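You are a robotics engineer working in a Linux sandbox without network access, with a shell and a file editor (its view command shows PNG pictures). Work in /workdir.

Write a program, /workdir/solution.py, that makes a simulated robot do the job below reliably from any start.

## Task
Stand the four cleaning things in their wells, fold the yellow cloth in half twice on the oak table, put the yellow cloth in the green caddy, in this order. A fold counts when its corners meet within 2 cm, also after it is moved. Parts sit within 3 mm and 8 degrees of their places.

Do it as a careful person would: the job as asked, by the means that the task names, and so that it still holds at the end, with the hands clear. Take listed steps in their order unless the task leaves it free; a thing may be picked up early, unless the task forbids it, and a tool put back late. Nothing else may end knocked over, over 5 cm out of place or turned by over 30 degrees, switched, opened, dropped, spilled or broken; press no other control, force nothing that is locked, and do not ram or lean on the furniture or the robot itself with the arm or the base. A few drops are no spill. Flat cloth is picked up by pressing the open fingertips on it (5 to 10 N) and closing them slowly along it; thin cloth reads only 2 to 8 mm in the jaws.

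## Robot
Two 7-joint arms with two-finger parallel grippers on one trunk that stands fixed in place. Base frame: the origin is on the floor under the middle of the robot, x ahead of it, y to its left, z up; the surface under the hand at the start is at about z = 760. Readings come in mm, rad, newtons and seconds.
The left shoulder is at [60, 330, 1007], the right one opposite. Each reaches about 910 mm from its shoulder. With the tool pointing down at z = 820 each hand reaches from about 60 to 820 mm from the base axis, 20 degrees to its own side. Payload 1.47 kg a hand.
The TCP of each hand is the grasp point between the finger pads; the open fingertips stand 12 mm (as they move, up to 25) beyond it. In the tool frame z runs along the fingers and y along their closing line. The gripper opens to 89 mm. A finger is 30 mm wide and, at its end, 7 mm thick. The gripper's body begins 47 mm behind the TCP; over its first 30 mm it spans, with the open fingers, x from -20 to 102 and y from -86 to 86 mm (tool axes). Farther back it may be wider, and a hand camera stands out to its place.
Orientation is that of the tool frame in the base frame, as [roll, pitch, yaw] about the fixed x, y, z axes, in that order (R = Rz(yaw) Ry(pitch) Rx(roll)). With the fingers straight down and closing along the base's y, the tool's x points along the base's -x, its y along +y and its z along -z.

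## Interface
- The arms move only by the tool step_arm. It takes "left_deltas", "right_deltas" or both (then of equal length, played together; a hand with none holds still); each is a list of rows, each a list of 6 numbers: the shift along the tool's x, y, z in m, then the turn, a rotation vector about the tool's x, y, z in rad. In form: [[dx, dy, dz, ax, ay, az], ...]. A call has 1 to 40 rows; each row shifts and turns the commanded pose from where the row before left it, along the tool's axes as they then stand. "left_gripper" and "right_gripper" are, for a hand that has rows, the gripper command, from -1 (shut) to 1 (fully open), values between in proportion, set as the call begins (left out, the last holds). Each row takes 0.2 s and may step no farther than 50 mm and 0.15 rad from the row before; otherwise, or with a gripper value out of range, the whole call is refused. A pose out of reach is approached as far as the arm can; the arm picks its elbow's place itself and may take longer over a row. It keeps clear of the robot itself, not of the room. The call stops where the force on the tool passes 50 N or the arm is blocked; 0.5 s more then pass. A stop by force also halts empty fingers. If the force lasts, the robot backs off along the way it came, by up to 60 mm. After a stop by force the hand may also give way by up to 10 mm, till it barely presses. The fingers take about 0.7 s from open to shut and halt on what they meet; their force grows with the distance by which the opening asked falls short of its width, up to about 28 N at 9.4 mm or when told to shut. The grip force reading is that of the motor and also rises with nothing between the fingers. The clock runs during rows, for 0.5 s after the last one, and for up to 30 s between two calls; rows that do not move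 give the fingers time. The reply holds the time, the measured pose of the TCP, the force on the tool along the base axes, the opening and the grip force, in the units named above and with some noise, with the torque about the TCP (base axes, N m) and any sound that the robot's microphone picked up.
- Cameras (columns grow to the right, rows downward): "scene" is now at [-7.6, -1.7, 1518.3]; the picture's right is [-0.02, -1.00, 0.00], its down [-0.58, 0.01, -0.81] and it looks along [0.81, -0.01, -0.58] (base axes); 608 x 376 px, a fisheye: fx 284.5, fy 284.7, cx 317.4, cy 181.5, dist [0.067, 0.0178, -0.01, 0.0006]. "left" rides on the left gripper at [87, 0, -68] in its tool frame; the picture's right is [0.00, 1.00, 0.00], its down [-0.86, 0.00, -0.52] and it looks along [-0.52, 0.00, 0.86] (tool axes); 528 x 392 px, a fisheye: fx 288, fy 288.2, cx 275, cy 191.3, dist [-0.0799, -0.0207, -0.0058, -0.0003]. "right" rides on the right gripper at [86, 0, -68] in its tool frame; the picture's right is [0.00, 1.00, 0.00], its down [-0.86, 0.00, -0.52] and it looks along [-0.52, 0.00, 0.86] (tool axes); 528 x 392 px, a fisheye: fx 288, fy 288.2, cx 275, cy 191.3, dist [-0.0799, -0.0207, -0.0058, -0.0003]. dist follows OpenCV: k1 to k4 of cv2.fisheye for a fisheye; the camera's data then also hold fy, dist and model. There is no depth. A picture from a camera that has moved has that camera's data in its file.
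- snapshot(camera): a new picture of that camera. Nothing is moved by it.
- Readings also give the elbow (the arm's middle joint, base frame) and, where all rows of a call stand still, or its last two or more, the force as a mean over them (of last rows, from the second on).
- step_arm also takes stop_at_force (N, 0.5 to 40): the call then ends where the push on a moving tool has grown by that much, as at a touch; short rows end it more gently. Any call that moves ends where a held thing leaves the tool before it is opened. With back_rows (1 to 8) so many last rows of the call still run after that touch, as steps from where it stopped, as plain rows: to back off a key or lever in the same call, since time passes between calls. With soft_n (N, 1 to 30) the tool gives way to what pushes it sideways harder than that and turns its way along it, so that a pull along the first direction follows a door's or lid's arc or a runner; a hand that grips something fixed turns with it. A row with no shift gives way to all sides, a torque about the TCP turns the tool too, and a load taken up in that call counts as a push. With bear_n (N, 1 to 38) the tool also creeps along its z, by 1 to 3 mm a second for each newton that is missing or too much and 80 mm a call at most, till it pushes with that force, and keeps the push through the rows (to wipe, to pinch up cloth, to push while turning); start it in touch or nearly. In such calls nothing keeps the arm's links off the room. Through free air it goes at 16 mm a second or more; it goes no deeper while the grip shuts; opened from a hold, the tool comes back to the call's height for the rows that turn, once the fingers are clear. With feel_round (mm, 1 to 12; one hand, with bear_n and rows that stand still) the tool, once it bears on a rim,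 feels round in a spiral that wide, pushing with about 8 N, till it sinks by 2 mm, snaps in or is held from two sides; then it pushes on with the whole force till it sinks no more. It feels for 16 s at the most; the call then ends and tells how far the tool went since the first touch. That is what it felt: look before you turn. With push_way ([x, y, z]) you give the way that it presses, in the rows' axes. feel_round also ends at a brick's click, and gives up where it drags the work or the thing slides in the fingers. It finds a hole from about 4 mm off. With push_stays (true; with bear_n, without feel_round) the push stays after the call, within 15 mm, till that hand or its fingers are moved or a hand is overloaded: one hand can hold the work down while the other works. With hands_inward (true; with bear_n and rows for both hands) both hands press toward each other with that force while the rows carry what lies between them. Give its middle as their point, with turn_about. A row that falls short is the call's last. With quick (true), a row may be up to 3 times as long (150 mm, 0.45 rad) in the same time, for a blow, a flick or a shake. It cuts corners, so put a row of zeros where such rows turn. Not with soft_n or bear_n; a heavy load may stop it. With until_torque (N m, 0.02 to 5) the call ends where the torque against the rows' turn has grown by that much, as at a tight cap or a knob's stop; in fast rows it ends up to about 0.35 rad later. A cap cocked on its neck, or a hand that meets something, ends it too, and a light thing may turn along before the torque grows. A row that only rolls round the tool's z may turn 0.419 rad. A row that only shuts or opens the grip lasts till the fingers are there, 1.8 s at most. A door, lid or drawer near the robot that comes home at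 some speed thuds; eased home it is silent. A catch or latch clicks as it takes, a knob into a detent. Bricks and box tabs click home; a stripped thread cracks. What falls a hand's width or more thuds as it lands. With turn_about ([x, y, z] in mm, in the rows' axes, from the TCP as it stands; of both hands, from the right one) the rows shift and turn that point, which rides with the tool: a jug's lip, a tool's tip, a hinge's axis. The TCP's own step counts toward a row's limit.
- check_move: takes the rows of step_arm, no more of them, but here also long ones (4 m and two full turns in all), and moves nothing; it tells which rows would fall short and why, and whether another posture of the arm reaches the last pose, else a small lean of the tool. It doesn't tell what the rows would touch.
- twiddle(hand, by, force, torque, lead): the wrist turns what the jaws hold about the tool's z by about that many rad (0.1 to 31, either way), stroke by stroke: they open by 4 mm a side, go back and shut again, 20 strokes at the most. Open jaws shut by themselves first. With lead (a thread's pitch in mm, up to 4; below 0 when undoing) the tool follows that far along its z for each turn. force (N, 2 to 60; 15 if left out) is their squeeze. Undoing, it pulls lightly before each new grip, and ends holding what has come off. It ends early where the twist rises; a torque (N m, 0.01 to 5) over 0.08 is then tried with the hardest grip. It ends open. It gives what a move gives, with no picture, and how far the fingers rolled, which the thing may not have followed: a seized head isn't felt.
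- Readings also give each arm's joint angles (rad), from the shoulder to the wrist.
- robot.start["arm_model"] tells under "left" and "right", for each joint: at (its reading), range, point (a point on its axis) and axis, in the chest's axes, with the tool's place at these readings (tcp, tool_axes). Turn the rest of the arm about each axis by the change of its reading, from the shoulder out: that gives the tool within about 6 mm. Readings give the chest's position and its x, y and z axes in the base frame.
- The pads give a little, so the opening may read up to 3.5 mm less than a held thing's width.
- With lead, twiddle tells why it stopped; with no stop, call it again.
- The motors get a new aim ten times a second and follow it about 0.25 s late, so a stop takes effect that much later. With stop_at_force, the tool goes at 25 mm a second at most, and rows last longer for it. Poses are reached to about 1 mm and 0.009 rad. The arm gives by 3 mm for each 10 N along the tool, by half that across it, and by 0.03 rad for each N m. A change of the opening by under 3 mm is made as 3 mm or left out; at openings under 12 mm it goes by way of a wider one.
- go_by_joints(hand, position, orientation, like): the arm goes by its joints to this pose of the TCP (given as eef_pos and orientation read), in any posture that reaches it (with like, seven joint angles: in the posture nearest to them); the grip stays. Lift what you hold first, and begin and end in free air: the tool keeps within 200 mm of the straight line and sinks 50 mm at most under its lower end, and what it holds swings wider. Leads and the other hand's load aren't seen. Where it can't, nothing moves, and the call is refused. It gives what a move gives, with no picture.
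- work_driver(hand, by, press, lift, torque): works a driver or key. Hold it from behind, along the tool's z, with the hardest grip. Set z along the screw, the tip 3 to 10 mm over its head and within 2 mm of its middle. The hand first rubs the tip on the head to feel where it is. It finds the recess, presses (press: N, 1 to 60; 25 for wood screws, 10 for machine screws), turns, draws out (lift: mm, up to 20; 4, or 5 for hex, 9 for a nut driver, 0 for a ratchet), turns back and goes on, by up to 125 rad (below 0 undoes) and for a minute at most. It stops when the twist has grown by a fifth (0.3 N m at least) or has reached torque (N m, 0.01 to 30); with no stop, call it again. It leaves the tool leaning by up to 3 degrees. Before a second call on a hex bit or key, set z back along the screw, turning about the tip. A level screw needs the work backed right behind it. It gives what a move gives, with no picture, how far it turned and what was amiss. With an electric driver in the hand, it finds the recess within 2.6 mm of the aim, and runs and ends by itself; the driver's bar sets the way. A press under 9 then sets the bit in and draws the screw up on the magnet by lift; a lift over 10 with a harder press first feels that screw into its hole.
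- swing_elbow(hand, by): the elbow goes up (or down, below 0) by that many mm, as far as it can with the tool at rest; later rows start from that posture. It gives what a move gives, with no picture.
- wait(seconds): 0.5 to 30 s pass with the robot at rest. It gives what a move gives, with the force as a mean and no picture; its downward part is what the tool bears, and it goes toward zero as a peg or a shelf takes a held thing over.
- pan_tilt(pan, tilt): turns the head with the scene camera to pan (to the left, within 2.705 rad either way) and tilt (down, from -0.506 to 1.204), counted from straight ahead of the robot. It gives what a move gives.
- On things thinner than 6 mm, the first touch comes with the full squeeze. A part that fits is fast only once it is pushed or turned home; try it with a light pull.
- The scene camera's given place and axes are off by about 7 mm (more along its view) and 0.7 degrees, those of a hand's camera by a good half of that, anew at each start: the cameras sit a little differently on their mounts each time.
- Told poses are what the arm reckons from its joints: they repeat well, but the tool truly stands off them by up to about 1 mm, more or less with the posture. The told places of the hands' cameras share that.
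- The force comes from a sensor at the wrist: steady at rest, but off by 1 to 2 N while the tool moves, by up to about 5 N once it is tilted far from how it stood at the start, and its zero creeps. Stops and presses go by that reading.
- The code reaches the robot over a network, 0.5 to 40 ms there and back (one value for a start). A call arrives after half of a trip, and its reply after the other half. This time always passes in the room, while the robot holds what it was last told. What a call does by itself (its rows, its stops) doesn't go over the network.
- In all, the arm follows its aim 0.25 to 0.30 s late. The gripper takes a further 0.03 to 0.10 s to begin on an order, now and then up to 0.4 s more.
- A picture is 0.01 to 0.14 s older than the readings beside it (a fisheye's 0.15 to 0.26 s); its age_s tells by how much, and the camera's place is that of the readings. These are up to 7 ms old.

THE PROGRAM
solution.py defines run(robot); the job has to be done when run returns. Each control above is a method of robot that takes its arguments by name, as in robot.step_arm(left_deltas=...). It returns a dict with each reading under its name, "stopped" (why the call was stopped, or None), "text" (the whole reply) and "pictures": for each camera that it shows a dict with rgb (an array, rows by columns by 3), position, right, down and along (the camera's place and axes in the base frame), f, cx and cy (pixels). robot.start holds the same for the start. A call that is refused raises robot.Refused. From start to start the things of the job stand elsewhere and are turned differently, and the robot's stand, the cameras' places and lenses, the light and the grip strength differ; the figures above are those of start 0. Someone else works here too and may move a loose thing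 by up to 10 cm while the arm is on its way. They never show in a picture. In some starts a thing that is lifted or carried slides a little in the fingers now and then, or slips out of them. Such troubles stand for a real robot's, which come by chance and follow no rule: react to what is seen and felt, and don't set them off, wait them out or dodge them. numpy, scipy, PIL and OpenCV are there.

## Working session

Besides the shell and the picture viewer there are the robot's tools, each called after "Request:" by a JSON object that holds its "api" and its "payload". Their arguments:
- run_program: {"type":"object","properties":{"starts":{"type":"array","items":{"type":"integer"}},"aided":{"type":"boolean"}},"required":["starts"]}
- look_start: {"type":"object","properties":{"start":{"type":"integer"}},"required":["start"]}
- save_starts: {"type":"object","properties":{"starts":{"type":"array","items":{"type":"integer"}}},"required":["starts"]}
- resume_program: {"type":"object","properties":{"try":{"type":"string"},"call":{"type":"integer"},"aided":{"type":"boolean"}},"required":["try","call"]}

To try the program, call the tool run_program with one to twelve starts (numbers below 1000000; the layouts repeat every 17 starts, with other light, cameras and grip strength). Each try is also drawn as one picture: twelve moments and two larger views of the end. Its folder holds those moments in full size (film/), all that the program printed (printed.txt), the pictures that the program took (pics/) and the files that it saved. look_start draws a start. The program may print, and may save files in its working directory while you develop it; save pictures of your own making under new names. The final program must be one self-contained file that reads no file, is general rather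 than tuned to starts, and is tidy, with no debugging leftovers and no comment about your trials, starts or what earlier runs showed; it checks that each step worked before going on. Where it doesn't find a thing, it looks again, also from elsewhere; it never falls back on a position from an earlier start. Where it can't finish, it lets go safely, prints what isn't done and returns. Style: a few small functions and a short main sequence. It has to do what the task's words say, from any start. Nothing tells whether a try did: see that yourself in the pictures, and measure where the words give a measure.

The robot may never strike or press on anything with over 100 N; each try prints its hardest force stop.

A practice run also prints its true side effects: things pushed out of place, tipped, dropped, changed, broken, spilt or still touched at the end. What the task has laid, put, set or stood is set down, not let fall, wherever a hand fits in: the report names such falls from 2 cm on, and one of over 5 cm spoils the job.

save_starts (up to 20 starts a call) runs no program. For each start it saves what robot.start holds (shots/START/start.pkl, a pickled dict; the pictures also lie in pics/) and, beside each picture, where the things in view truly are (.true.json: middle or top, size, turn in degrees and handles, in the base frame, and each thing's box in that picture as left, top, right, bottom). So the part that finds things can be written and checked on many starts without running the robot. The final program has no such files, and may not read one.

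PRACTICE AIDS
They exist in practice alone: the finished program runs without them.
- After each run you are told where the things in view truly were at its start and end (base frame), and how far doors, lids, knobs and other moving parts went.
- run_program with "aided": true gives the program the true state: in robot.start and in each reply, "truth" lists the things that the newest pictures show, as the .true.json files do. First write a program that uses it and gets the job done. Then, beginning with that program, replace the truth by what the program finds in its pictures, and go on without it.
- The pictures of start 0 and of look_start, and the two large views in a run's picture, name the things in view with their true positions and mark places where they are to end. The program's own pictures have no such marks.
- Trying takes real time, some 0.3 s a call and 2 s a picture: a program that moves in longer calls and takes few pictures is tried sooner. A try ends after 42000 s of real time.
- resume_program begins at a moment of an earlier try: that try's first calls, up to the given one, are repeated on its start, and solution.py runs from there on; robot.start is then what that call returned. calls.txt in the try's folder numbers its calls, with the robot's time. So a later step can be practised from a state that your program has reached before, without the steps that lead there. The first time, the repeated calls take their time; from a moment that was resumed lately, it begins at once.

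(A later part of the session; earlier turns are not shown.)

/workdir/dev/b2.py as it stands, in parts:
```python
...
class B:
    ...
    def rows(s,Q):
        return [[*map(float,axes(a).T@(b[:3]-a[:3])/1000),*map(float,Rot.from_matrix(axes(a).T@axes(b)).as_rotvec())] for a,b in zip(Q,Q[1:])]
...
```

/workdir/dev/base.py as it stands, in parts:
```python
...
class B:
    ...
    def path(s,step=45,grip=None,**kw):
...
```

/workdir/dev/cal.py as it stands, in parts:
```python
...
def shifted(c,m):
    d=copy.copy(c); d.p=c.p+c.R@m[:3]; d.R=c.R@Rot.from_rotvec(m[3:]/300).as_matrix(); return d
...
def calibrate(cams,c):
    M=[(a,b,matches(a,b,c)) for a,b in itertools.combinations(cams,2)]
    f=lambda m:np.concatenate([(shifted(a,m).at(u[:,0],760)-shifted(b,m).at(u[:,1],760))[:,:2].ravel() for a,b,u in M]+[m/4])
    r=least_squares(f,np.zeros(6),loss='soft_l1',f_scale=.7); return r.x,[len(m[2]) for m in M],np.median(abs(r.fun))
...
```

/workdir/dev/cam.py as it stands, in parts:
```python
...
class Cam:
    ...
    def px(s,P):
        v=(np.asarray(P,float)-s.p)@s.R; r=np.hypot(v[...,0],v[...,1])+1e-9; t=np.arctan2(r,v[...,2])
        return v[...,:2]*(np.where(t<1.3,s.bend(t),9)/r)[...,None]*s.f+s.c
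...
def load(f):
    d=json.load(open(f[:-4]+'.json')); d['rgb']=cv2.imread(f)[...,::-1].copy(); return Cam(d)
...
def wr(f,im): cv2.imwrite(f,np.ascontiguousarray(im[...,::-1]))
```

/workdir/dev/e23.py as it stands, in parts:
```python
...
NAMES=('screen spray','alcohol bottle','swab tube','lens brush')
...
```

```bash
cd /workdir && cat dev/cam.py dev/b2.py dev/l7.py
```

```text
import numpy as np, cv2, json
class Cam:
    def __init__(s,d):
        s.rgb=d['rgb']; s.p=np.array(d['position'],float)
        M=np.column_stack([d['right'],d['down'],d['along']]); u,_,v=np.linalg.svd(M); s.R=u@v
        s.f=np.array([d['f'],d['fy']]); s.c=np.array([d['cx'],d['cy']]); s.k=np.array(d['dist'])
    def bend(s,t):
        q=t*t; return t*(1+q*(s.k[0]+q*(s.k[1]+q*(s.k[2]+q*s.k[3]))))
    def px(s,P):
        v=(np.asarray(P,float)-s.p)@s.R; r=np.hypot(v[...,0],v[...,1])+1e-9; t=np.arctan2(r,v[...,2])
        return v[...,:2]*(np.where(t<1.3,s.bend(t),9)/r)[...,None]*s.f+s.c
    def ray(s,uv):
        w=(np.asarray(uv,float)-s.c)/s.f; r=np.hypot(w[...,0],w[...,1])+1e-9
        T=np.linspace(0,1.3,600); t=np.interp(r,s.bend(T),T)
        return np.concatenate([w*(np.sin(t)/r)[...,None],np.cos(t)[...,None]],-1)@s.R.T
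    def at(s,uv,z):
        d=s.ray(uv); return s.p+d*((z-s.p[2])/d[...,2])[...,None]
    def ortho(s,x0,x1,y0,y1,z,res=1.):
        X,Y=np.meshgrid(np.arange(x1,x0,-res),np.arange(y1,y0,-res),indexing='ij')
        uv=s.px(np.stack([X,Y,0*X+z],-1)).astype(np.float32)
        return cv2.remap(s.rgb,uv[...,0],uv[...,1],cv2.INTER_CUBIC)
def load(f):
    d=json.load(open(f[:-4]+'.json')); d['rgb']=cv2.imread(f)[...,::-1].copy(); return Cam(d)
def grid(im,x1,y1,res,step=50):
    im=im.copy()
    for x in np.arange(np.floor(x1/step)*step,x1-im.shape[0]*res,-step):
        r=int(round((x1-x)/res)); im[r:r+1,::4]=255; cv2.putText(im,str(int(x)),(0,r),0,.4,(255,255,255))
    for y in np.arange(np.floor(y1/step)*step,y1-im.shape[1]*res,-step):
        c=int(round((y1-y)/res)); im[::4,c:c+1]=255; cv2.putText(im,str(int(y)),(c,10),0,.4,(255,255,255))
    return im
def wr(f,im): cv2.imwrite(f,np.ascontiguousarray(im[...,::-1]))
import numpy as np, cv2, pickle, time
from scipy.spatial.transform import Rotation as Rot
pi=np.pi
DOWN=np.diag([-1.,1,-1]); TABLE=760.
SH={'left':np.array([60.,330,1007]),'right':np.array([60.,-330,1007])}
LOG=open('log.txt','w')
def log(*a):
    print(*[np.round(x,2).tolist() if isinstance(x,(np.ndarray,float)) else x for x in a],file=LOG,flush=True)
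def unit(v): return np.asarray(v,float)/np.linalg.norm(v)
def ang(v): return np.arctan2(v[1],v[0])
def dirn(a): return np.array([np.cos(a),np.sin(a)])
def wrap(a,lo=-pi,per=2*pi): return (a-lo)%per+lo
def P(xy,z,yaw,lean=(0,0)): return np.array([xy[0],xy[1],z,yaw,*lean],float)
def axes(q): return Rot.from_rotvec([q[5],-q[4],0]).as_matrix()@Rot.from_euler('z',q[3]).as_matrix()@DOWN
def tip(w): return float(np.interp(w,[0,18,31,44,67,89],[24.5,25.3,24.9,23.6,19.6,12.5]))
def fit_yaw(h,xy,yaw,per=2*pi):
    az=ang(np.array(xy[:2])-SH[h][:2]); return wrap(yaw,az-2*pi,per)
class B:
    def __init__(s,robot):
        s.r=robot; s.s=robot.start; s.t0=time.time(); s.truth=robot.start.get('truth')
    def take(s,rep):
        if 'left_eef_pos' in rep: s.s=rep
        if rep.get('truth'): s.truth=rep['truth']
        return rep
    def pose(s,h):
        p=np.array(s.s[h+'_eef_pos'],float); R=Rot.from_euler('xyz',s.s[h+'_orientation']).as_matrix()
        z=R[:,2]; lean=z[:2]/(np.hypot(*z[:2])+1e-12)*np.arccos(np.clip(-z[2],-1,1))
        x=axes(P(p,0,0,lean)).T@R[:,0]
        guess=ang(p-SH[h])+s.s[h+'_joint angles'][6]*(1 if h=='left' else -1)-pi
        return P(p,p[2],wrap(-ang(x),guess-pi),lean)
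    def rows(s,Q):
        return [[*map(float,axes(a).T@(b[:3]-a[:3])/1000),*map(float,Rot.from_matrix(axes(a).T@axes(b)).as_rotvec())] for a,b in zip(Q,Q[1:])]
    def move(s,step=45,width=None,**kw):
        ways={h:[s.pose(h),*np.atleast_2d(kw.pop(h))] for h in('left','right') if h in kw}
        full={h:[w[0]] for h,w in ways.items()}
        for k in range(len(next(iter(ways.values())))-1):
            n=max(1,*[int(np.ceil(max(np.linalg.norm((w[k+1]-w[k])[:3])/step,np.linalg.norm((w[k+1]-w[k])[3:])/0.135))) for w in ways.values()])
            for h,w in ways.items(): full[h]+=list(np.linspace(w[k],w[k+1],n+1)[1:])
        rows={h:s.rows(f) for h,f in full.items()}
        for i in range(0,len(next(iter(rows.values()))),40):
            a={h+'_deltas':r[i:i+40] for h,r in rows.items()}
            if width is not None: a.update({h+'_gripper':float(np.clip(width/44.4-1,-1,1)) for h in rows})
            rep=s.take(s.r.step_arm(**a,**kw))
            if rep['stopped']:
                if 'as much as was asked' not in rep['stopped']: log('STOPPED',rep['stopped'][:200])
                break
        else:
            for h,w in ways.items():
                e=s.pose(h)-w[-1]
                if np.linalg.norm(e[:3])>6 or np.linalg.norm(e[3:])>.05: log('SHORT',h,e,rep['text'][:150] if not rep['text'].startswith('t:') else '')
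        return rep
    def go(s,h,q,**kw): return s.move(**{h:q},**kw)
    def still(s,hs,n=3,width=None,**kw):
        a={h+'_deltas':[[0]*6]*n for h in hs}
        if width is not None: a.update({h+'_gripper':float(np.clip(width/44.4-1,-1,1)) for h in hs})
        return s.take(s.r.step_arm(**a,**kw))
    def snap(s,c): return Cam(s.take(s.r.snapshot(camera=c))['pictures'][c])
    def thing(s,name): return [x for x in s.truth if x['name']==name][0]
    def show(s,tag='',*hs):
        log(tag,'t',s.s['t'],'wall',round(time.time()-s.t0),*[f"{h[0]} {s.s[h+'_eef_pos']} F{s.s[h+'_contact_force']} w{s.s[h+'_grip_width']} g{s.s[h+'_gripper_force']}" for h in hs or('left','right')])
    def oc(s,tag=''):
        c=s.thing('yellow cloth'); log('   cloth',tag,np.array(c['own_corners']).astype(int).tolist(),c['lies_open'],c['top_z']); return np.array(c['own_corners'])
    def pinch(s,h,q,w=55,f=7):
        s.go(h,P(q,TABLE+tip(w)+10,q[3],q[4:]),width=w)
        s.go(h,P(q,TABLE+tip(w)-8,q[3],q[4:]),stop_at_force=3,step=4)
        s.still([h],2,bear_n=f); s.still([h],2,bear_n=f,width=0)
        q=s.pose(h); q[2]+=10; s.take(s.r.step_arm(**{h+'_deltas':[[0,0,-.01,0,0,0]],h+'_gripper':-1.})); s.show('held',h)
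def cmask(im):
    f=cv2.GaussianBlur(im,(0,0),1).astype(float)+2
    return (f[...,1]/f[...,0]>.64)&(f[...,1]/f[...,0]<1.1)&(f[...,2]/f[...,1]<.68)&(f[...,0]>30)
def bisect(cam,p,r=25):
    m=cmask(cam.ortho(p[0]-40,p[0]+40,p[1]-40,p[1]+40,761))
    I,J=np.nonzero(m); v=np.stack([40-I,40-J],1); v=v[np.linalg.norm(v,axis=1)<r].mean(0)
    return unit(v)
def wrist(h,q):
    z=axes(q)[:,2]; w=q[:3]-247*z-SH[h]; a=w@z
    return np.hypot(a,np.linalg.norm(w-a*z)-76)
def reach(h,q,lim=620):
    q=q.copy(); out=unit(q[:2]-SH[h][:2])
    for _ in range(60):
        if wrist(h,q)<=lim: break
        q[4:]+=.02*out
    return q
def azim(h,p): return ang(np.asarray(p[:2])-SH[h][:2])
def front_edge(cam,y):
    f=cv2.GaussianBlur(cam.ortho(250,500,y-100,y+100,TABLE),(0,0),1).astype(float)+2
    m=((f[...,1]/f[...,0]<.6)&(f[...,2]/f[...,1]<.55)).mean(1)
    return 500-np.nonzero(m>.5)[0].max()
def caddy_right(b):
    t=b.thing('green caddy'); a=np.radians(t['yaw'])
    return t['centre'][1]-126*abs(np.sin(a))-96*abs(np.cos(a))
CENT=np.array([[586.0, -190.0], [640.0, -189.0], [547.0, -363.0], [502.0, -245.0], [473.0, -270.0], [547.0, -99.0], [468.0, -270.0], [598.0, -306.0], [684.0, -161.0], [632.0, -227.0], [577.0, -186.0], [594.0, -161.0], [608.0, -329.0], [590.0, -317.0], [550.0, -303.0], [579.0, -235.0], [564.0, -162.0]])
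def which(b): return int(np.argmin(np.linalg.norm(CENT-b.thing('yellow cloth')['centre'][:2],axis=1)))
def look(b,c,z=1000):
    y=b.pose('right')[3]
    yaw=-.15 if y>-pi/2 else -pi
    q=P(c,z,yaw,-.4*dirn(yaw))
    b.go('right',reach('right',q)); return b.snap('right')
def pair(m,s,h,yl=-pi/2,yr=-1.5*pi,a=pi/2):
    m=np.array(m,float)
    return dict(left=reach('left',P(m+s/2*dirn(a),TABLE+25+h,yl)),right=reach('right',P(m-s/2*dirn(a),TABLE+25+h,yr)))
def seq(*ps): return {h:[p[h] for p in ps] for h in ps[0]}
class Fail(Exception): pass
BOTH=('left','right'); YL=YR=-1.5*pi
def rot(v,a): return np.array([[np.cos(a),-np.sin(a)],[np.sin(a),np.cos(a)]])@v
def G(h,p,hh,yaw,lean=(0,0),lim=620):
    q=P(p,TABLE+hh,yaw,lean); out=unit(q[:2]-SH[h][:2])
    for _ in range(60):
        t=q.copy(); t[:3]-=24.5*axes(q)[:,2]
        if wrist(h,t)<=lim: break
        q[4:]+=.02*out
    return t
def mv(b,*ps,free=False,**kw):
    r=b.move(**seq(*ps),**kw)
    if r['stopped'] and free and 'left the tool' in r['stopped']: r=b.move(**seq(*ps),**kw)
    if r['stopped']: raise Fail('stopped')
    err=lambda:max(np.linalg.norm((b.pose(h)-ps[-1][h])[:3]) for h in ps[-1])
    if 12<err()<60: log('RETRY',*[(b.s[h+'_contact_force'],b.s[h+'_joint angles']) for h in ps[-1]]); b.move(**seq(ps[-1]),**kw)
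    if err()>12: raise Fail('short')
def rowcall(b,rows,width=None,**kw):
    a={h+'_deltas':[list(map(float,r)) for r in rows[h]] for h in rows}
    if width is not None: a.update({h+'_gripper':float(np.clip(width/44.4-1,-1,1)) for h in rows})
    return b.take(b.r.step_arm(**a,**kw))
def tq(b,h): return (axes(b.pose(h)).T@b.s[h+'_torque'])[0]
def oc(b): return np.array(b.thing('yellow cloth')['own_corners'])[:,:2]
def st(b,tag,hs=BOTH):
    c=b.thing('yellow cloth')
    log(tag,np.array(c['own_corners']).astype(int).tolist(),c['lies_open'],*[f"{h[0]}{np.round(b.s[h+'_eef_pos']).astype(int).tolist()} F{b.s[h+'_contact_force'][2]} w{b.s[h+'_grip_width']} g{b.s[h+'_gripper_force']}" for h in hs],'t',b.s['t'],'wall',round(time.time()-b.t0))
def gaps(b,tag):
    o=np.array(b.thing('yellow cloth')['own_corners']); log('==',tag,'03 12 01 23',[round(float(np.linalg.norm(o[i]-o[j]))) for i,j in((0,3),(1,2),(0,1),(2,3))],'max',round(float(np.linalg.norm(o[:,None]-o,axis=2).max())),'open',b.thing('yellow cloth')['lies_open'],'top',b.thing('yellow cloth')['top_z'],o.astype(int).tolist(),'t',b.s['t']); return o[:,:2]
def up(b,hs,d): return {h:reach(h,b.pose(h)+[0,0,d,0,0,0],642) for h in hs}
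def press(b,hs,f=8):
    t0={h:tq(b,h) for h in hs}; b.still(hs,5,bear_n=f); L=[]
    for _ in range(3):
        t={h:tq(b,h)-t0[h] for h in hs}; L.append([round(x,2) for x in t.values()])
        if max(map(abs,t.values()))<.07 and min(b.s[h+'_contact_force'][2] for h in hs)>f/2: break
        rowcall(b,{h:[[0,0,0,.07*t[h],0,0],[0]*6,[0]*6] for h in hs},bear_n=f)
    log('  level',np.array(L),[b.s[h+'_contact_force'][2] for h in hs])
def spot(h,p,yaw,w,a=0):
    ax=dirn(yaw); ax*=np.sign(ax@(p-SH[h][:2]))
    while wrist(h,G(h,p,20,yaw,a*ax,999))>640 and a<.6: a+=.02
    if a: p=p+8*ax*min(1,a/.1); log('  lean',h,a)
    return lambda hh:G(h,p,hh+15*np.sin(a)+tip(w)-24.5,yaw,a*ax,999)
def pinch(b,S,w,f=8):
    hs=list(S); mv(b,{h:reach(h,S[h](60),642) for h in hs},{h:S[h](7) for h in hs},width=w,free=True)
    press(b,hs,f); b.still(hs,2,bear_n=f,width=0); st(b,' shut',hs)
    rowcall(b,{h:[[*axes(b.pose(h)).T@[0,0,.012],0,0,0]] for h in hs})
    return {h:b.s[h+'_grip_width'] for h in hs}
def unpinch(b,hs,w,f=7,slide=None):
    b.still(hs,4,bear_n=f)
    for ww in(w/2,w):
        rowcall(b,{h:[[*(axes(b.pose(h)).T@[*slide,0]/4000 if slide is not None else [0,0,0]),0,0,0]]*2 for h in hs},width=ww,bear_n=f)
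    st(b,' opened',hs); mv(b,up(b,hs,50),free=True,step=25)
def top(b,c):
    y=b.pose('right')[3]; yaw=-.15 if y>-pi/2 else -pi
    b.go('right',reach('right',P(np.array(c[:2])+(40 if yaw>-1 else -40)*np.array([1,0]),1000,yaw,-.4*dirn(yaw))),width=0); return b.snap('right')
def edge(cam,p,d,r=60):
    s=np.arange(-r,r,.5); m=cmask(cam.ortho(p[0]-r,p[0]+r,p[1]-r,p[1]+r,762)); m=cv2.morphologyEx(m.astype(np.uint8),cv2.MORPH_OPEN,np.ones((9,9)))
    v=np.clip((r-s[:,None]*d).astype(int),0,2*r-1); k=m[v[:,0],v[:,1]]
    return p+d*s[np.nonzero(k)[0].max()]
def drag(b,p,d,goal,d2,h='right'):
    y1=-pi; y2=y1+wrap(ang(d2)-ang(d)); p=p+20*d; goal=goal+20*d2
    a=G(h,p,7,y1,lim=640); mv(b,{h:G(h,p,70,y1,lim=640)},{h:a},width=0,free=True); b.still([h],4,bear_n=3)
    q=b.pose(h); e=G(h,goal,7,y2,a[4:],lim=999); e[2]=q[2]
    b.go(h,e,step=20,bear_n=3); st(b,' dragged',[h]); mv(b,up(b,[h],50),free=True)
def two(m,s,h,a=pi/2,ll=(0,0),lr=(0,0),yl=YL):
    m=np.array(m,float); return dict(left=G('left',m+s/2*dirn(a),h,yl+a-pi/2,ll),right=G('right',m-s/2*dirn(a),h,YR+a-pi/2,lr))
def stretch(b,T,s,smax):
    F=lambda:(b.s['right_contact_force'][1]-b.s['left_contact_force'][1])/2
    f0=F(); L=[]
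    while True:
        s+=7; mv(b,T(s)); L.append(round(F()-f0,1))
        if L[-1]>.6: break
        if s>smax: raise Fail('slack')
    log('  span',s,L); return s-8
def tipxy(b,h): q=b.pose(h); return (q[:3]+24.5*axes(q)[:,2])[:2]
def park(b,xe,yl): mv(b,dict(left=reach('left',P([xe+30,yl+170],960,YL))),free=True)
def letgo(b):
    b.still(BOTH,1,width=25); mv(b,{h:reach(h,b.pose(h)+np.r_[-40*axes(b.pose(h))[:,2],0,0,0]+[0,0,30,0,0,0],642) for h in BOTH},free=True,step=25)
def outline(cam,c,r=220):
    m=cmask(cam.ortho(c[0]-r,c[0]+r,c[1]-r,c[1]+r,763)); m=cv2.morphologyEx(m.astype(np.uint8),cv2.MORPH_OPEN,np.ones((5,5)))
    k=max(cv2.findContours(m,cv2.RETR_EXTERNAL,cv2.CHAIN_APPROX_NONE)[0],key=cv2.contourArea)[:,0]
    return np.array([c[0]+r,c[1]+r])-k[:,::-1]
def side(O,p,sg):
    # direction of the outline leaving corner p; sg=+1 counterclockwise
    A=np.sum(O[:,0]*np.roll(O[:,1],-1)-O[:,1]*np.roll(O[:,0],-1)); i=np.argmin(np.linalg.norm(O-p,axis=1))
    Q=O[(i+int(sg*np.sign(A))*np.arange(8,90))%len(O)]; Q=Q[np.linalg.norm(Q-p,axis=1)<72]
    e=np.linalg.svd(Q-Q.mean(0))[2][0]; e*=np.sign(e@(Q.mean(0)-p)); return Q.mean(0)+e*((p-Q.mean(0))@e),e
XE=[435,435,435,385,335,385,385,435,485,435,435,435,435,385,385,435,435]
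Y0=[50,50,-100,0,0,50,-50,-50,50,0,0,0,-50,-100,-150,-50,0]
def hem(b,h,k,cam,W,y0):
    sg=1 if h=='left' else -1
    for d,i in((29,5),(44,5),(58,6)):
        o=oc(b); c,e=side(outline(cam,o[k]),o[k],sg); p=c+d*e+i*rot(e,sg*pi/2); yaw=y0+wrap(ang(e)-pi)
        S=spot(h,p,yaw,W); log('  hem',h,p,np.degrees(ang(e))); w=pinch(b,{h:S},W)[h]
        if 1.5<w: return tipxy(b,h),yaw
        mv(b,up(b,[h],-6)); unpinch(b,[h],W+6); W=50
    raise Fail('hem')
def spread(b,W=42):
    k=which(b); xe=XE[k]
    c=np.array(b.thing('yellow cloth')['centre']); yl=min(caddy_right(b)-(110 if k in(1,11) else 30),Y0[k]-50,-60)
    mv(b,dict(right=reach('right',P(c-[20,0,0],1000,-pi,(.4,0))),left=P([400,330],1050,YL)),width=0)
    cam=b.snap('right'); o=oc(b); log('xe',xe,'yl',yl); st(b,'heap')
    for depth in(40,60):
        o=oc(b); c=np.array(b.thing('yellow cloth')['centre']); far=np.linalg.norm(o[3]-[30,0]-SH['left'][:2])
        sh=np.array([xe+180,yl-35])-o[3]; sh[0]=min(sh[0],0)
        if far<725 or np.linalg.norm(sh)<45: break
        O=outline(cam,c); d=unit(sh); v=O-c[:2]; p=c[:2]+d*max(0,(v@d)[abs(v@rot(d,pi/2))<18].max()-depth); log('lobe',p,sh)
        mv(b,{'right':G('right',p,80,-pi)},{'right':G('right',p,20,-pi)},free=True); b.still(['right'],8,bear_n=4)
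        b.go('right',b.pose('right')+[*sh,0,0,0,0],step=20,bear_n=4); st(b,' dragged',['right']); mv(b,up(b,['right'],50),free=True)
        cam=top(b,c[:2]+sh)
    mv(b,dict(right=P(oc(b)[2]+[0,-120],900,-pi)))
    p,yaw=hem(b,'left',3,cam,W,YL); mv(b,dict(left=G('left',p,25,yaw,.5*dirn(yaw+pi))))
    mv(b,dict(right=P(oc(b)[2]+[-30,-30],900,-pi,(.2,0)))); cam=b.snap('right')
    hem(b,'right',2,cam,W,-pi/2)
    y=yl-147; H=285
    T=lambda x,s,h: dict(left=G('left',[xe+x,y+s/2],h,YL,(0,-.15*(h>20))),right=G('right',[xe+x,y-s/2],h,-pi/2,(0,.15*(h>20))))
    mv(b,up(b,BOTH,90),T(60,245,H),step=30)
    s=stretch(b,lambda s:T(60,s,H),245,315)+2; st(b,' hang')
    mv(b,*[T(x,s,h) for x,h in((-50,H),(-50,90),(60,35),(250,22))],step=35); mv(b,T(258,s,7),step=12); st(b,' laid')
    unpinch(b,BOTH,W+10,slide=[15,0])
    return xe,y,yl
```

```bash
cd /workdir && cat dev/e22.py dev/e23.py dev/wrap.py dev/cal.py
```

```text
def Q(p,R,near):
    z=R[:,2]; lean=z[:2]/(np.hypot(*z[:2])+1e-12)*np.arccos(np.clip(-z[2],-1,1))
    x=axes(P(p,0,0,lean)).T@R[:,0]; t=np.array(p,float)-24.5*z
    return P(t,t[2],wrap(-ang(x),near-pi),lean)
def fold1(b,xe,y,yl,W):
    park(b,xe,yl); cam=top(b,[xe+150,y]); o=gaps(b,'FLAT'); S={}; E={}
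    for h,i,sg in(('left',0,-1),('right',1,1)):
        e=rot(unit(o[0]-o[1]),-pi/2); n=rot(e,sg*pi/2); p=edge(cam,o[i]+145*e,-n,40)+9*n
        S[h]=spot(h,p,YL+ang(e),W); E[h]=e
    w=pinch(b,S,W); o2=oc(b); legs=[(o2[i]-tipxy(b,h))@e for h,i in(('left',0),('left',3),('right',1),('right',2))]; log('== legs',W,w,np.array(legs))
    b.snap('left'); b.snap('right')
    H=160; m=np.array([xe+170,y])
    mv(b,two(m,252,H),step=25); s=stretch(b,lambda s:two(m,s,H),252,300)+3; gaps(b,'hang1'); b.snap('left'); b.snap('right'); b.snap('scene')
    L=lambda dx,h:two([xe+45+dx,y],s,h)
    mv(b,L(150,160),L(125,112),L(68,50),L(0,8),step=25); letgo(b)
    park(b,xe,yl); return top(b,[xe+90,y])
def box(cam,c,e):
    O=outline(cam,c).astype(np.float32); (cx,cy),(w,h),a=cv2.minAreaRect(O); a=ang(e)+wrap(np.radians(a)-ang(e),-pi/4,pi/2); e=dirn(a)
    u=O@e; v=O@rot(e,pi/2); log('  box',np.array([cx,cy,np.ptp(u),np.ptp(v),np.degrees(a)])); return np.array([cx,cy]),e,np.ptp(u),np.ptp(v)
def slide(b,c,yaw,way,w=76,h='right'):
    mv(b,{h:G(h,c,70,yaw)},{h:G(h,c,-1,yaw)},width=w,free=True); b.still([h],5,bear_n=4); q=b.pose(h)
    b.go(h,[P(p,q[2],yaw+t) for p,t in way],step=20,bear_n=4); mv(b,up(b,[h],70),free=True)
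def turn_strip(b,cam,xe,y,yl,ov):
    gaps(b,'FOLD1'); c,e,L,Wd=box(cam,[xe+90,y],dirn(-pi/2)); t=-ang(e); yg=yl-85
    slide(b,c,-pi+ang(e)+pi/2,[([xe+125,y],.2*t),([xe+155,y],.45*t),([xe+155,y],t),([xe+L/2-ov,yg],t)])
    for i in range(3):
        cam=top(b,[xe+90,yg]); gaps(b,'TURNED'); c,e,L,Wd=box(cam,[xe+115,yg],dirn(0)); over=xe-(c[0]-L/2)
        if abs(over-ov)<3 and abs(ang(e))<.04 or i==2: return c,e,L,Wd,over
        slide(b,c,-pi/2+ang(e),[(c+[over-ov,0],-ang(e))])
def scoop(b,xe,y,az=0,W=50):
    h='left'; p=.35; R0=axes(P([0,0],0,YL+az,pi/2*dirn(az))); x=xe-4-15*abs(az)+W/2*np.sin(p); z=-26+W/2*np.cos(p)
    def F(k,z,pitch,y=y): return {h:Q([x+k,y,TABLE+z],Rot.from_rotvec([0,pitch,0]).as_matrix()@R0,YL)}
    mv(b,dict(right=P([xe+150,y-330],1000,-pi),left=reach(h,P([xe-20,y+60],960,YL))),width=W)
    mv(b,F(-50,120,.45),F(-50,z,p),F(0,z,p),step=30); b.snap(h); mv(b,F(0,z+24,p),step=12); b.snap(h); b.still([h],1,width=0); st(b,' face',[h]); b.snap(h)
    return F,x
def fold2(b,cam,xe,y,yl,cc,hz,ov):
    c,e,L,Wd,over=turn_strip(b,cam,xe,y,yl,ov); h='left'; PF=1.5; t0=50
    yg=c[1]+Wd/2-t0-L/2*e[1]; az=np.clip((yg+140)/400,-.35,0); F,x=scoop(b,xe,yg,az); s0=over-7-15*abs(az)
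    d=0
    while d<100 and wrist(h,F(280-2*s0-cc-d,hz,PF)[h])>625: d+=5
    log('depth',s0,'az',az,'pull',d)
    if d: mv(b,F(-d/2,35,.55),F(-d-15,55,.7),step=20)
    mv(b,F(-d-(20 if d else 0),85,1.0),F(-d+10,120,1.3),F(-d+60,125,PF),step=20); gaps(b,'mid')
    b.snap(h); b.snap('scene')
    o=oc(b); Fc=(o[1]+o[2])/2; k=Fc[0]-s0-cc-x; yg=Fc[1]-t0; log('goal',x+k,yg)
    mv(b,F(k-55,100,PF,yg),F(k-15,55,PF,yg),F(k,hz,PF,yg),step=15); gaps(b,'laid2'); b.snap(h)
    b.still([h],1,width=36); mv(b,F(k+8,hz+45,PF-.1,yg),free=True,step=12)
    mv(b,dict(left=reach('left',P([xe+30,yl+250],960,YL))),free=True); cam=top(b,[Fc[0]-72,yl-85]); gaps(b,'FOLD2'); return cam
def transfer(b,cam,xe,yl):
    o=oc(b); c=np.array(b.thing('yellow cloth')['centre'][:2]); c,e,L,Wd=box(cam,c,dirn(0)); u=rot(e,pi/4); t=o[np.argmax(o@u)]; c=t-100*u
    turn=pi-ang(u); h='right'; yg=yl-105
    slide(b,c,YR+ang(e),[([max(c[0],xe+110),yg],.2),([xe+110,yg],turn),([xe+63,yg],turn)],70)
    top(b,[xe+40,yg]); o=gaps(b,'EDGE')
    F,x=scoop(b,xe,o.mean(0)[1]); h='left'; yaw=YL
    mv(b,F(5,60,.7),F(35,150,1.2),F(55,240,1.4),step=25); mv(b,{h:G(h,[xe+60,yg+110],280,yaw,(0,0),630)},step=25); gaps(b,'hang3'); b.snap(h); b.snap('scene')
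    tr=[x for x in b.truth if x['name']=='green caddy' and 'top' in x][0]; c=np.array(tr['top'][:2]); a=np.radians(tr['yaw'])
    g=min((dirn(a+pi/4),dirn(a-pi/4)),key=lambda g:g[0]-.1*g[1]); yaw=YL+ang(-g)
    L=lambda k,z,t=0:{h:G(h,c+k*g,z+4,yaw,-t*g,640)}
    mv(b,L(-92,280),L(-92,180),step=30); b.snap('scene'); mv(b,L(-55,148),L(15,78,.2),L(62,8,.4),step=20); gaps(b,'laid3'); b.snap(h)
    b.still([h],1,width=22); mv(b,L(72,25,.5),L(72,90,.4),free=True,step=15); b.go(h,reach(h,P(c-[40,0],1000,-pi,(.4,0))),width=0); b.snap(h); gaps(b,'MOVED')
def run(robot):
    b=B(robot); k=which(b); robot.pan_tilt(pan=-.1,tilt=.85); xe,y,yl=spread(b)
    cam=fold1(b,xe,y,yl,72)
    cam=fold2(b,cam,xe,y,yl,8,20,29); transfer(b,cam,xe,yl)
import json
NAMES=('screen spray','alcohol bottle','swab tube','lens brush')
def run(robot):
    b=B(robot); T={x['name']+('T' if 'top' in x else ''):x for x in b.truth}; tags=[]
    def S(c,tag):
        robot.wait(seconds=.5); b.snap(c); tags.append((c,tag)); T.update({x['name']+('T' if 'top' in x else ''):x for x in b.truth}); json.dump(dict(tags=tags,T=T,log=LG),open('tags.json','w'))
        LG.append({n:T[n]['centre'] for n in T if n in NAMES or n=='green caddy'})
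    LG=[]
    def L(p,z,yaw,lean,tag,h='left'):
        lv=-lean*dirn(yaw)
        for _ in range(40):
            q=P(p,z,yaw,lv); q[:3]-=axes(q)@[87,0,-68]
            if wrist(h,q)<630: break
            lv=lv+.02*unit(q[:2]-SH[h][:2])
        b.go(h,q); S(h,tag)
    robot.pan_tilt(pan=0,tilt=.75)
    b.move(left=P([330,520],1100,-.2),right=P([330,-520],1100,-1.2),width=0); S('scene','scene')
    L([560,250],1130,-.4,.3,'o0'); L([600,200],1160,-pi/2,.4,'o1'); L([620,330],1160,-pi,.4,'o2'); L([600,380],1130,-1.5*pi,.4,'o3')
    c=np.array(T['green caddy']['centre'][:2]); a=np.radians(T['green caddy']['yaw']); w=c-94*dirn(a)
    L(c,1070,-pi,.4,'caddy')
    for v in(66.4,-77.2): L(w+v*dirn(a+pi/2),1010,-pi,0,'well')
    b.still(['left'],1,width=60)
    for n in NAMES: L(T[n]['centre'][:2],1010,-pi,0,n)
    b.go('left',P([400,480],1100,-pi))
_run=run
def run(robot):
    import traceback
    try: _run(robot)
    except Exception: log([l.strip() for l in traceback.format_exc().splitlines() if "line" in l or l[0]!=" "][-5:])
np.seterr(all='ignore'); import warnings; warnings.simplefilter('ignore')
import sys,glob,json,copy,itertools; sys.path.insert(0,'/workdir/dev')
from cam import *
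from scipy.optimize import least_squares
from scipy.spatial.transform import Rotation as Rot
def shifted(c,m):
    d=copy.copy(c); d.p=c.p+c.R@m[:3]; d.R=c.R@Rot.from_rotvec(m[3:]/300).as_matrix(); return d
def wood(im):
    f=cv2.GaussianBlur(im,(0,0),1).astype(float)+2
    return (f[...,1]/f[...,0]<.6)&(f[...,2]/f[...,0]<.3)
def matches(a,b,c,r=200):
    ims=[k.ortho(c[0]-r,c[0]+r,c[1]-r,c[1]+r,760) for k in(a,b)]; ok=wood(ims[0])&wood(ims[1])
    g=[im[...,:2].sum(2,dtype=np.float32) for im in ims]; g=[cv2.GaussianBlur(x,(0,0),1)/(cv2.GaussianBlur(x,(0,0),8)+5) for x in g]
    out=[]
    for i,j in itertools.product(range(40,2*r-40,20),repeat=2):
        if ok[i-24:i+25,j-24:j+25].mean()<.95: continue
        s=cv2.matchTemplate(g[1][i-40:i+41,j-40:j+41],g[0][i-24:i+25,j-24:j+25],cv2.TM_CCOEFF_NORMED); k=np.unravel_index(s.argmax(),s.shape)
        if s.max()>.7: p=np.array([c[0]+r-i,c[1]+r-j,760.]); out.append([a.px(p),b.px(p-[k[0]-16,k[1]-16,0])])
    return np.array(out).reshape(-1,2,2)
def calibrate(cams,c):
    M=[(a,b,matches(a,b,c)) for a,b in itertools.combinations(cams,2)]
    f=lambda m:np.concatenate([(shifted(a,m).at(u[:,0],760)-shifted(b,m).at(u[:,1],760))[:,:2].ravel() for a,b,u in M]+[m/4])
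    r=least_squares(f,np.zeros(6),loss='soft_l1',f_scale=.7); return r.x,[len(m[2]) for m in M],np.median(abs(r.fun))
if __name__=='__main__':
  for s in(4,8,11,13):
    C=[load(f) for f in sorted(glob.glob(f'runs/019_start{s}/pics/*left.png'))[1:12]]; c=C[2].p[:2]+[-30,30]
    for idx in([2,5],[2,4,5],[0,2,4,5],[0,6],list(range(7))):
        m,n,e=calibrate([C[i] for i in idx],c); print(s,idx,m.round(1),n if len(n)<7 else sum(n),round(e,2))
```

```bash
cd /workdir && ls runs/026_start18 runs/026_start18/pics && cat runs/026_start18/log.txt; python -c "
import json
d=json.load(open('runs/026_start18/tags.json'))
print(d['tags'])
for k,v in d['T'].items(): print(k,{a:b for a,b in v.items() if a!='name'})
"; cat mont.py; python mont.py v/a.png 4 0.75 $(ls runs/026_start18/pics/*.png | tail -12)
```

```text
runs/026_start18:
calls.txt
film
film.png
log.txt
pics
printed.txt
solution.py
tags.json

runs/026_start18/pics:
000_left.json
000_left.png
000_right.json
000_right.png
000_scene.json
000_scene.png
006_scene.json
006_scene.png
009_left.json
009_left.png
013_left.json
013_left.png
017_left.json
017_left.png
020_left.json
020_left.png
024_left.json
024_left.png
027_left.json
027_left.png
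031_left.json
031_left.png
035_left.json
035_left.png
039_left.json
039_left.png
042_left.json
042_left.png
046_left.json
046_left.png
[['scene', 'scene'], ['left', 'o0'], ['left', 'o1'], ['left', 'o2'], ['left', 'o3'], ['left', 'caddy'], ['left', 'well'], ['left', 'well'], ['left', 'screen spray'], ['left', 'alcohol bottle'], ['left', 'swab tube'], ['left', 'lens brush']]
green caddy {'centre': [561.0, 137.0, 773.0], 'size': [252.0, 192.0, 26.0], 'yaw': 74.0, 'tilt': 0, 'foot_top_z': [760.0, 786.0]}
screen spray {'centre': [745.0, 388.0, 818.0], 'size': [36.0, 36.0, 116.0], 'yaw': -130.0, 'tilt': 0, 'foot_top_z': [760.0, 876.0]}
alcohol bottle {'centre': [471.0, 366.0, 805.0], 'size': [30.0, 30.0, 90.0], 'yaw': 39.0, 'tilt': 0, 'foot_top_z': [760.0, 850.0]}
swab tube {'centre': [521.0, 478.0, 804.0], 'size': [25.0, 25.0, 88.0], 'yaw': 45.0, 'tilt': 0, 'foot_top_z': [760.0, 848.0]}
lens brush {'centre': [592.0, 329.0, 805.0], 'size': [21.0, 21.0, 90.0], 'yaw': -108.0, 'tilt': 0, 'foot_top_z': [760.0, 850.0]}
yellow cloth {'centre': [640.0, -189.0, 777.0], 'corners': [[711.0, -281.0, 778.0], [720.0, -107.0, 761.0], [556.0, -141.0, 771.0], [634.0, -328.0, 761.0]], 'top_z': 813.0, 'own_corners': [[630.0, -119.0, 775.0], [603.0, -195.0, 761.0], [634.0, -328.0, 761.0], [720.0, -107.0, 761.0]], 'lies_open': 0.31}
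green caddyT {'top': [569.0, 165.0, 764.0], 'size': [186.0, 184.0], 'yaw': 74.0}
fan tester switch {'centre': [755.0, 58.0, 788.0], 'moves': 'turns', 'axis': [0.0, 1.0, 0.0], 'pivot': [755.0, 58.0, 787.0], 'now': -9.0, 'shut_open': [-9.0, 9.0]}
fan tester {'centre': [791.0, 50.0, 776.0], 'size': [60.0, 116.0, 32.0], 'yaw': -90.0, 'tilt': 0, 'foot_top_z': [760.0, 791.0]}
fan tester battery {'centre': [832.0, 50.0, 771.0], 'size': [49.0, 26.0, 17.0], 'yaw': -90.0, 'tilt': 0, 'foot_top_z': [762.0, 779.0]}
cross screwdriver {'centre': [505.0, -730.0, 775.0], 'size': [204.0, 34.0, 31.0], 'yaw': -88.0, 'tilt': 0, 'foot_top_z': [760.0, 791.0], 'handles': [[503.0, -674.0, 775.0]]}
cover screw {'centre': [615.0, -638.0, 799.0], 'size': [9.0, 9.0, 26.0], 'yaw': -94.0, 'tilt': 0, 'foot_top_z': [786.0, 812.0]}
mains connector {'centre': [765.0, 173.0, 767.0], 'size': [25.0, 15.0, 47.0], 'yaw': 0.0, 'tilt': 90, 'foot_top_z': [760.0, 775.0]}
current dial {'centre': [877.0, 123.0, 825.0], 'handles': [[877.0, 123.0, 826.0]], 'moves': 'turns', 'axis': [0.0, 0.0, -1.0], 'pivot': [877.0, 123.0, 760.0], 'now': -0.0, 'shut_open': [0.0, 240.0]}
load tester {'centre': [914.0, 150.0, 789.0], 'size': [130.0, 128.0, 58.0], 'yaw': -90.0, 'tilt': 0, 'foot_top_z': [760.0, 818.0]}
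mains lead {'centre': [929.0, 392.0, 778.0], 'corners': [[1126.0, 389.0, 853.0], [1071.0, 459.0, 803.0], [771.0, 308.0, 763.0], [765.0, 197.0, 767.0]], 'top_z': 876.0}
load switch {'centre': [879.0, 181.0, 818.0], 'moves': 'turns', 'axis': [0.0, 1.0, 0.0], 'pivot': [879.0, 181.0, 817.0], 'now': -9.0, 'shut_open': [-9.0, 9.0]}
oak tableT {'top': [970.0, -320.0, 760.0], 'size': [1680.0, 1060.0], 'yaw': -90.0}
import sys,cv2,numpy as np
def mont(files,out,cols=3,scale=1.0):
    ims=[cv2.imread(f) for f in files]
    ims=[cv2.resize(i,None,fx=scale,fy=scale,interpolation=cv2.INTER_CUBIC if scale>1 else cv2.INTER_AREA) for i in ims]
    h=max(i.shape[0] for i in ims);w=max(i.shape[1] for i in ims)
    rows=(len(ims)+cols-1)//cols
    M=np.zeros((rows*h,cols*w,3),np.uint8)
    for k,i in enumerate(ims):
        cv2.putText(i,files[k][-34:],(3,12),0,0.4,(0,255,255),1)
        M[k//cols*h:k//cols*h+i.shape[0],k%cols*w:k%cols*w+i.shape[1]]=i
    cv2.imwrite(out,M)
if __name__=='__main__':
    mont(sys.argv[4:],sys.argv[1],int(sys.argv[2]),float(sys.argv[3]))
```

View /workdir/v/a.png

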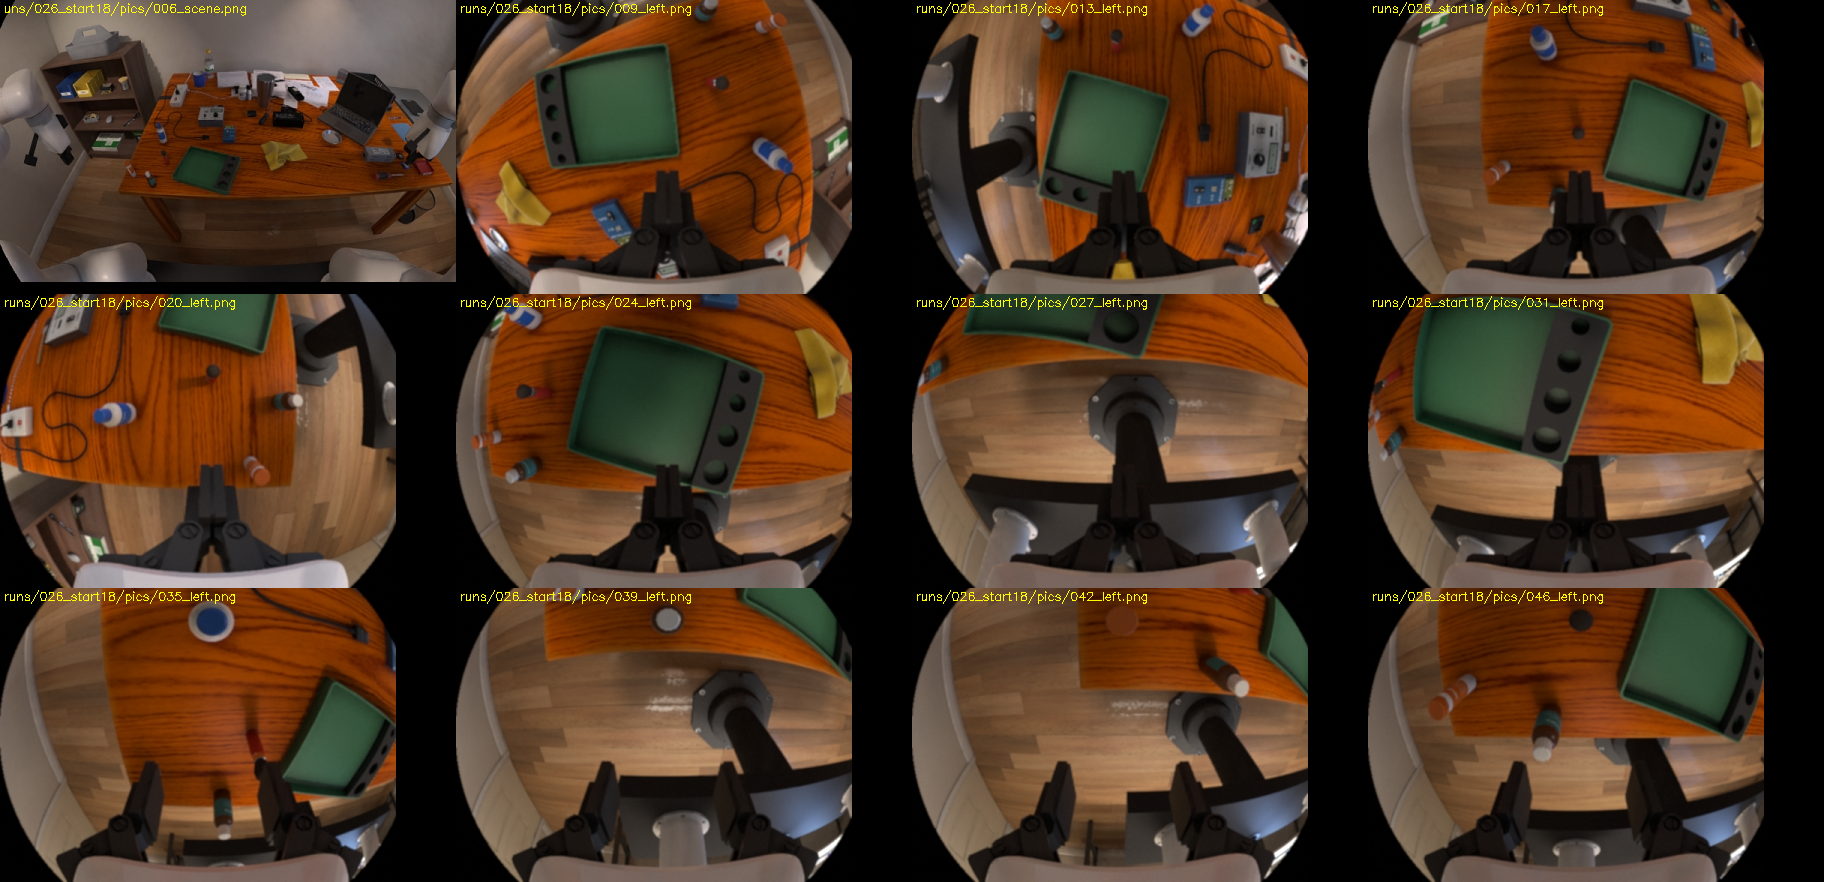

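```bash
cd /workdir && cat > dev/t2.py <<'E'
import sys; sys.path.insert(0,'/workdir/dev')
from cal import *
for s in(18,19,20,21,22,23,26,27,31,32):
    C=[load(f) for f in sorted(glob.glob(f'runs/026_start{s}/pics/*left.png'))[1:12]]; c=[640,300]
    for idx in([0,1,2,3],[1,2,3],[0,2,4],list(range(11))):
        m,n,e=calibrate([C[i] for i in idx],c); print(s,len(idx),m.round(1),n if len(n)<7 else sum(n),round(e,2))
E
time python dev/t2.py
```

```text
18 4 [-2.7  1.3 -6.3  2.6 -0.9  0.6] [94, 106, 108, 89, 92, 132] 0.39
18 3 [-2.5  1.1 -6.8  2.3 -1.   0.6] [89, 92, 132] 0.33
18 3 [-0.7 -0.5 -6.   1.3 -2.2  0.1] [106, 87, 90] 0.41
18 11 [-0.4 -0.6 -5.9  1.3 -2.3 -0.3] 1939 0.52
19 4 [ 3.3  3.  -2.6 -1.3 -0.7  2.9] [77, 76, 66, 100, 83, 94] 0.39
19 3 [ 3.1  4.3 -2.2 -0.3 -0.6  3.1] [100, 83, 94] 0.39
19 3 [ 3.1  2.8 -1.9 -1.3 -0.3  2.2] [76, 56, 80] 0.18
19 11 [ 2.7  3.5 -2.3 -0.9 -0.   2.3] 2154 0.37
20 4 [-2.4  2.7 -5.3 -2.  -0.5  0.1] [73, 75, 80, 86, 85, 106] 0.39
20 3 [-2.7  3.  -4.2 -1.5 -0.5  0.6] [86, 85, 106] 0.33
20 3 [-3.4  4.8 -5.6 -0.5  0.2  0.5] [75, 46, 48] 0.34
20 11 [-3.8  4.5 -5.2 -0.7  0.4  0.3] 1376 0.45
21 4 [ 0.7 -0.4 -4.7 -0.1 -0.6  0.3] [137, 136, 141, 123, 125, 147] 0.34
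21 3 [ 1.4  0.7 -5.4  0.5 -1.2  0.7] [123, 125, 147] 0.42
21 3 [ 0.  -0.4 -4.7  0.1 -0.2  1. ] [136, 84, 79] 0.44
21 11 [-0.7  0.1 -4.9  0.2  0.2  1.1] 2167 0.41
22 4 [ 3.5  1.2  1.6 -1.4 -1.2  1.5] [76, 83, 79, 73, 72, 91] 0.44
22 3 [ 4.   0.7  2.  -1.5 -1.4  0.8] [73, 72, 91] 0.41
22 3 [ 3.6  1.7  2.  -1.1 -1.1  0.7] [83, 34, 36] 0.37
22 11 [ 2.3  1.5  2.2 -1.  -0.5  1.7] 1313 0.47
23 4 [-1.1 -1.3  8.3  0.9 -3.1  0.9] [117, 111, 106, 135, 127, 144] 0.33
23 3 [-1.4 -0.2  8.4  1.7 -3.1  1.5] [135, 127, 144] 0.28
23 3 [-0.5 -1.1  8.6  1.1 -3.6  1.2] [111, 78, 68] 0.35
23 11 [-1.9 -0.8  7.9  1.2 -2.7  1.3] 1836 0.39
26 4 [ -0.3   3.2 -11.3   1.6   1.2   2.6] [122, 124, 127, 122, 124, 137] 0.37
26 3 [  0.5   2.5 -11.7   1.    0.8   2.2] [122, 124, 137] 0.24
26 3 [  0.7   1.7 -11.8   0.4   0.6   1.9] [124, 110, 114] 0.37
26 11 [ -0.4   3.  -11.7   1.4   1.2   2.3] 2423 0.4
27 4 [ 2.8  6.1 -0.9  2.  -2.8  0.3] [100, 108, 111, 95, 98, 119] 0.39
27 3 [ 2.6  6.2 -0.6  2.2 -2.7  0.5] [95, 98, 119] 0.32
27 3 [ 2.2  5.9 -0.4  2.  -2.3  0.3] [108, 72, 67] 0.41
27 11 [ 2.6  5.8 -0.6  1.9 -2.6  0.3] 2574 0.39
31 4 [-1.2  0.7 -1.3  1.8 -0.3  1.9] [84, 79, 79, 95, 91, 95] 0.4
31 3 [-0.9  0.9 -1.   2.  -0.5  2. ] [95, 91, 95] 0.36
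31 3 [ 0.  -0.4 -0.1  1.2 -1.   1.6] [79, 43, 40] 0.41
31 11 [-0.4  0.7 -0.3  2.  -0.7  1.5] 1695 0.41
32 4 [ 0.1  6.   3.6 -1.5  0.8  2.3] [101, 37, 88, 112, 96, 102] 0.58
32 3 [ 0.3  6.8  1.3 -1.   0.4  3.1] [112, 96, 102] 0.63
32 3 [ 0.3  7.2  4.8 -0.   0.6  1.6] [37, 64, 84] 0.72
32 11 [-0.1  6.3  3.5 -1.4  1.2  1.6] 2405 0.57
real	1m6.293s
user	1m6.212s
sys	0m8.378s
```

```bash
cd /workdir && cat > dev/t3.py <<'E'
import sys,pickle; sys.path.insert(0,'/workdir/dev')
from cal import *
S=(18,19,20,21,22,23,26,27,31,32); NAMES=('screen spray','alcohol bottle','swab tube','lens brush')
def get(s):
    C=[load(f) for f in sorted(glob.glob(f'runs/026_start{s}/pics/*left.png'))[1:12]]
    return C,json.load(open(f'runs/026_start{s}/tags.json'))
def unroll(c,p,w=30,h=(-10,130),res=.5):
    p=np.array([p[0],p[1],760.]); d=p-c.p; n=np.array([d[1],-d[0],0]); n/=np.linalg.norm(n)
    Z,U=np.meshgrid(np.arange(h[1],h[0],-res),np.arange(-w,w,res),indexing='ij')
    uv=c.px(p+U[...,None]*n+Z[...,None]*[0,0,1]).astype(np.float32); return cv2.remap(c.rgb,uv[...,0],uv[...,1],cv2.INTER_CUBIC)
if __name__=='__main__':
    M={}; rows=[]
    for s in S:
        C,d=get(s); M[s]=calibrate(C[:5],[640,300])[0]
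    pickle.dump(M,open('dev/mounts.pkl','wb'))
    for n in NAMES:
        r=[]
        for s in S:
            C,d=get(s); C=[shifted(c,M[s]) for c in C[:5]]; p=np.array(d['log'][1][n]) if n in d['log'][1] else np.array(d['T'][n]['centre'])
            sc=[np.hypot(*(c.p-p)[:2])*(np.linalg.norm((c.px(p)-c.c)/[230,150])<1) for c in C]
            r.append(unroll(C[int(np.argmax(sc))],p,40,(-20,140),.66))
        rows.append(np.hstack(r))
    wr('v/a.png',np.vstack(rows))
E
time python dev/t3.py
```

```text
real	0m19.253s
user	0m19.762s
sys	0m1.354s
```

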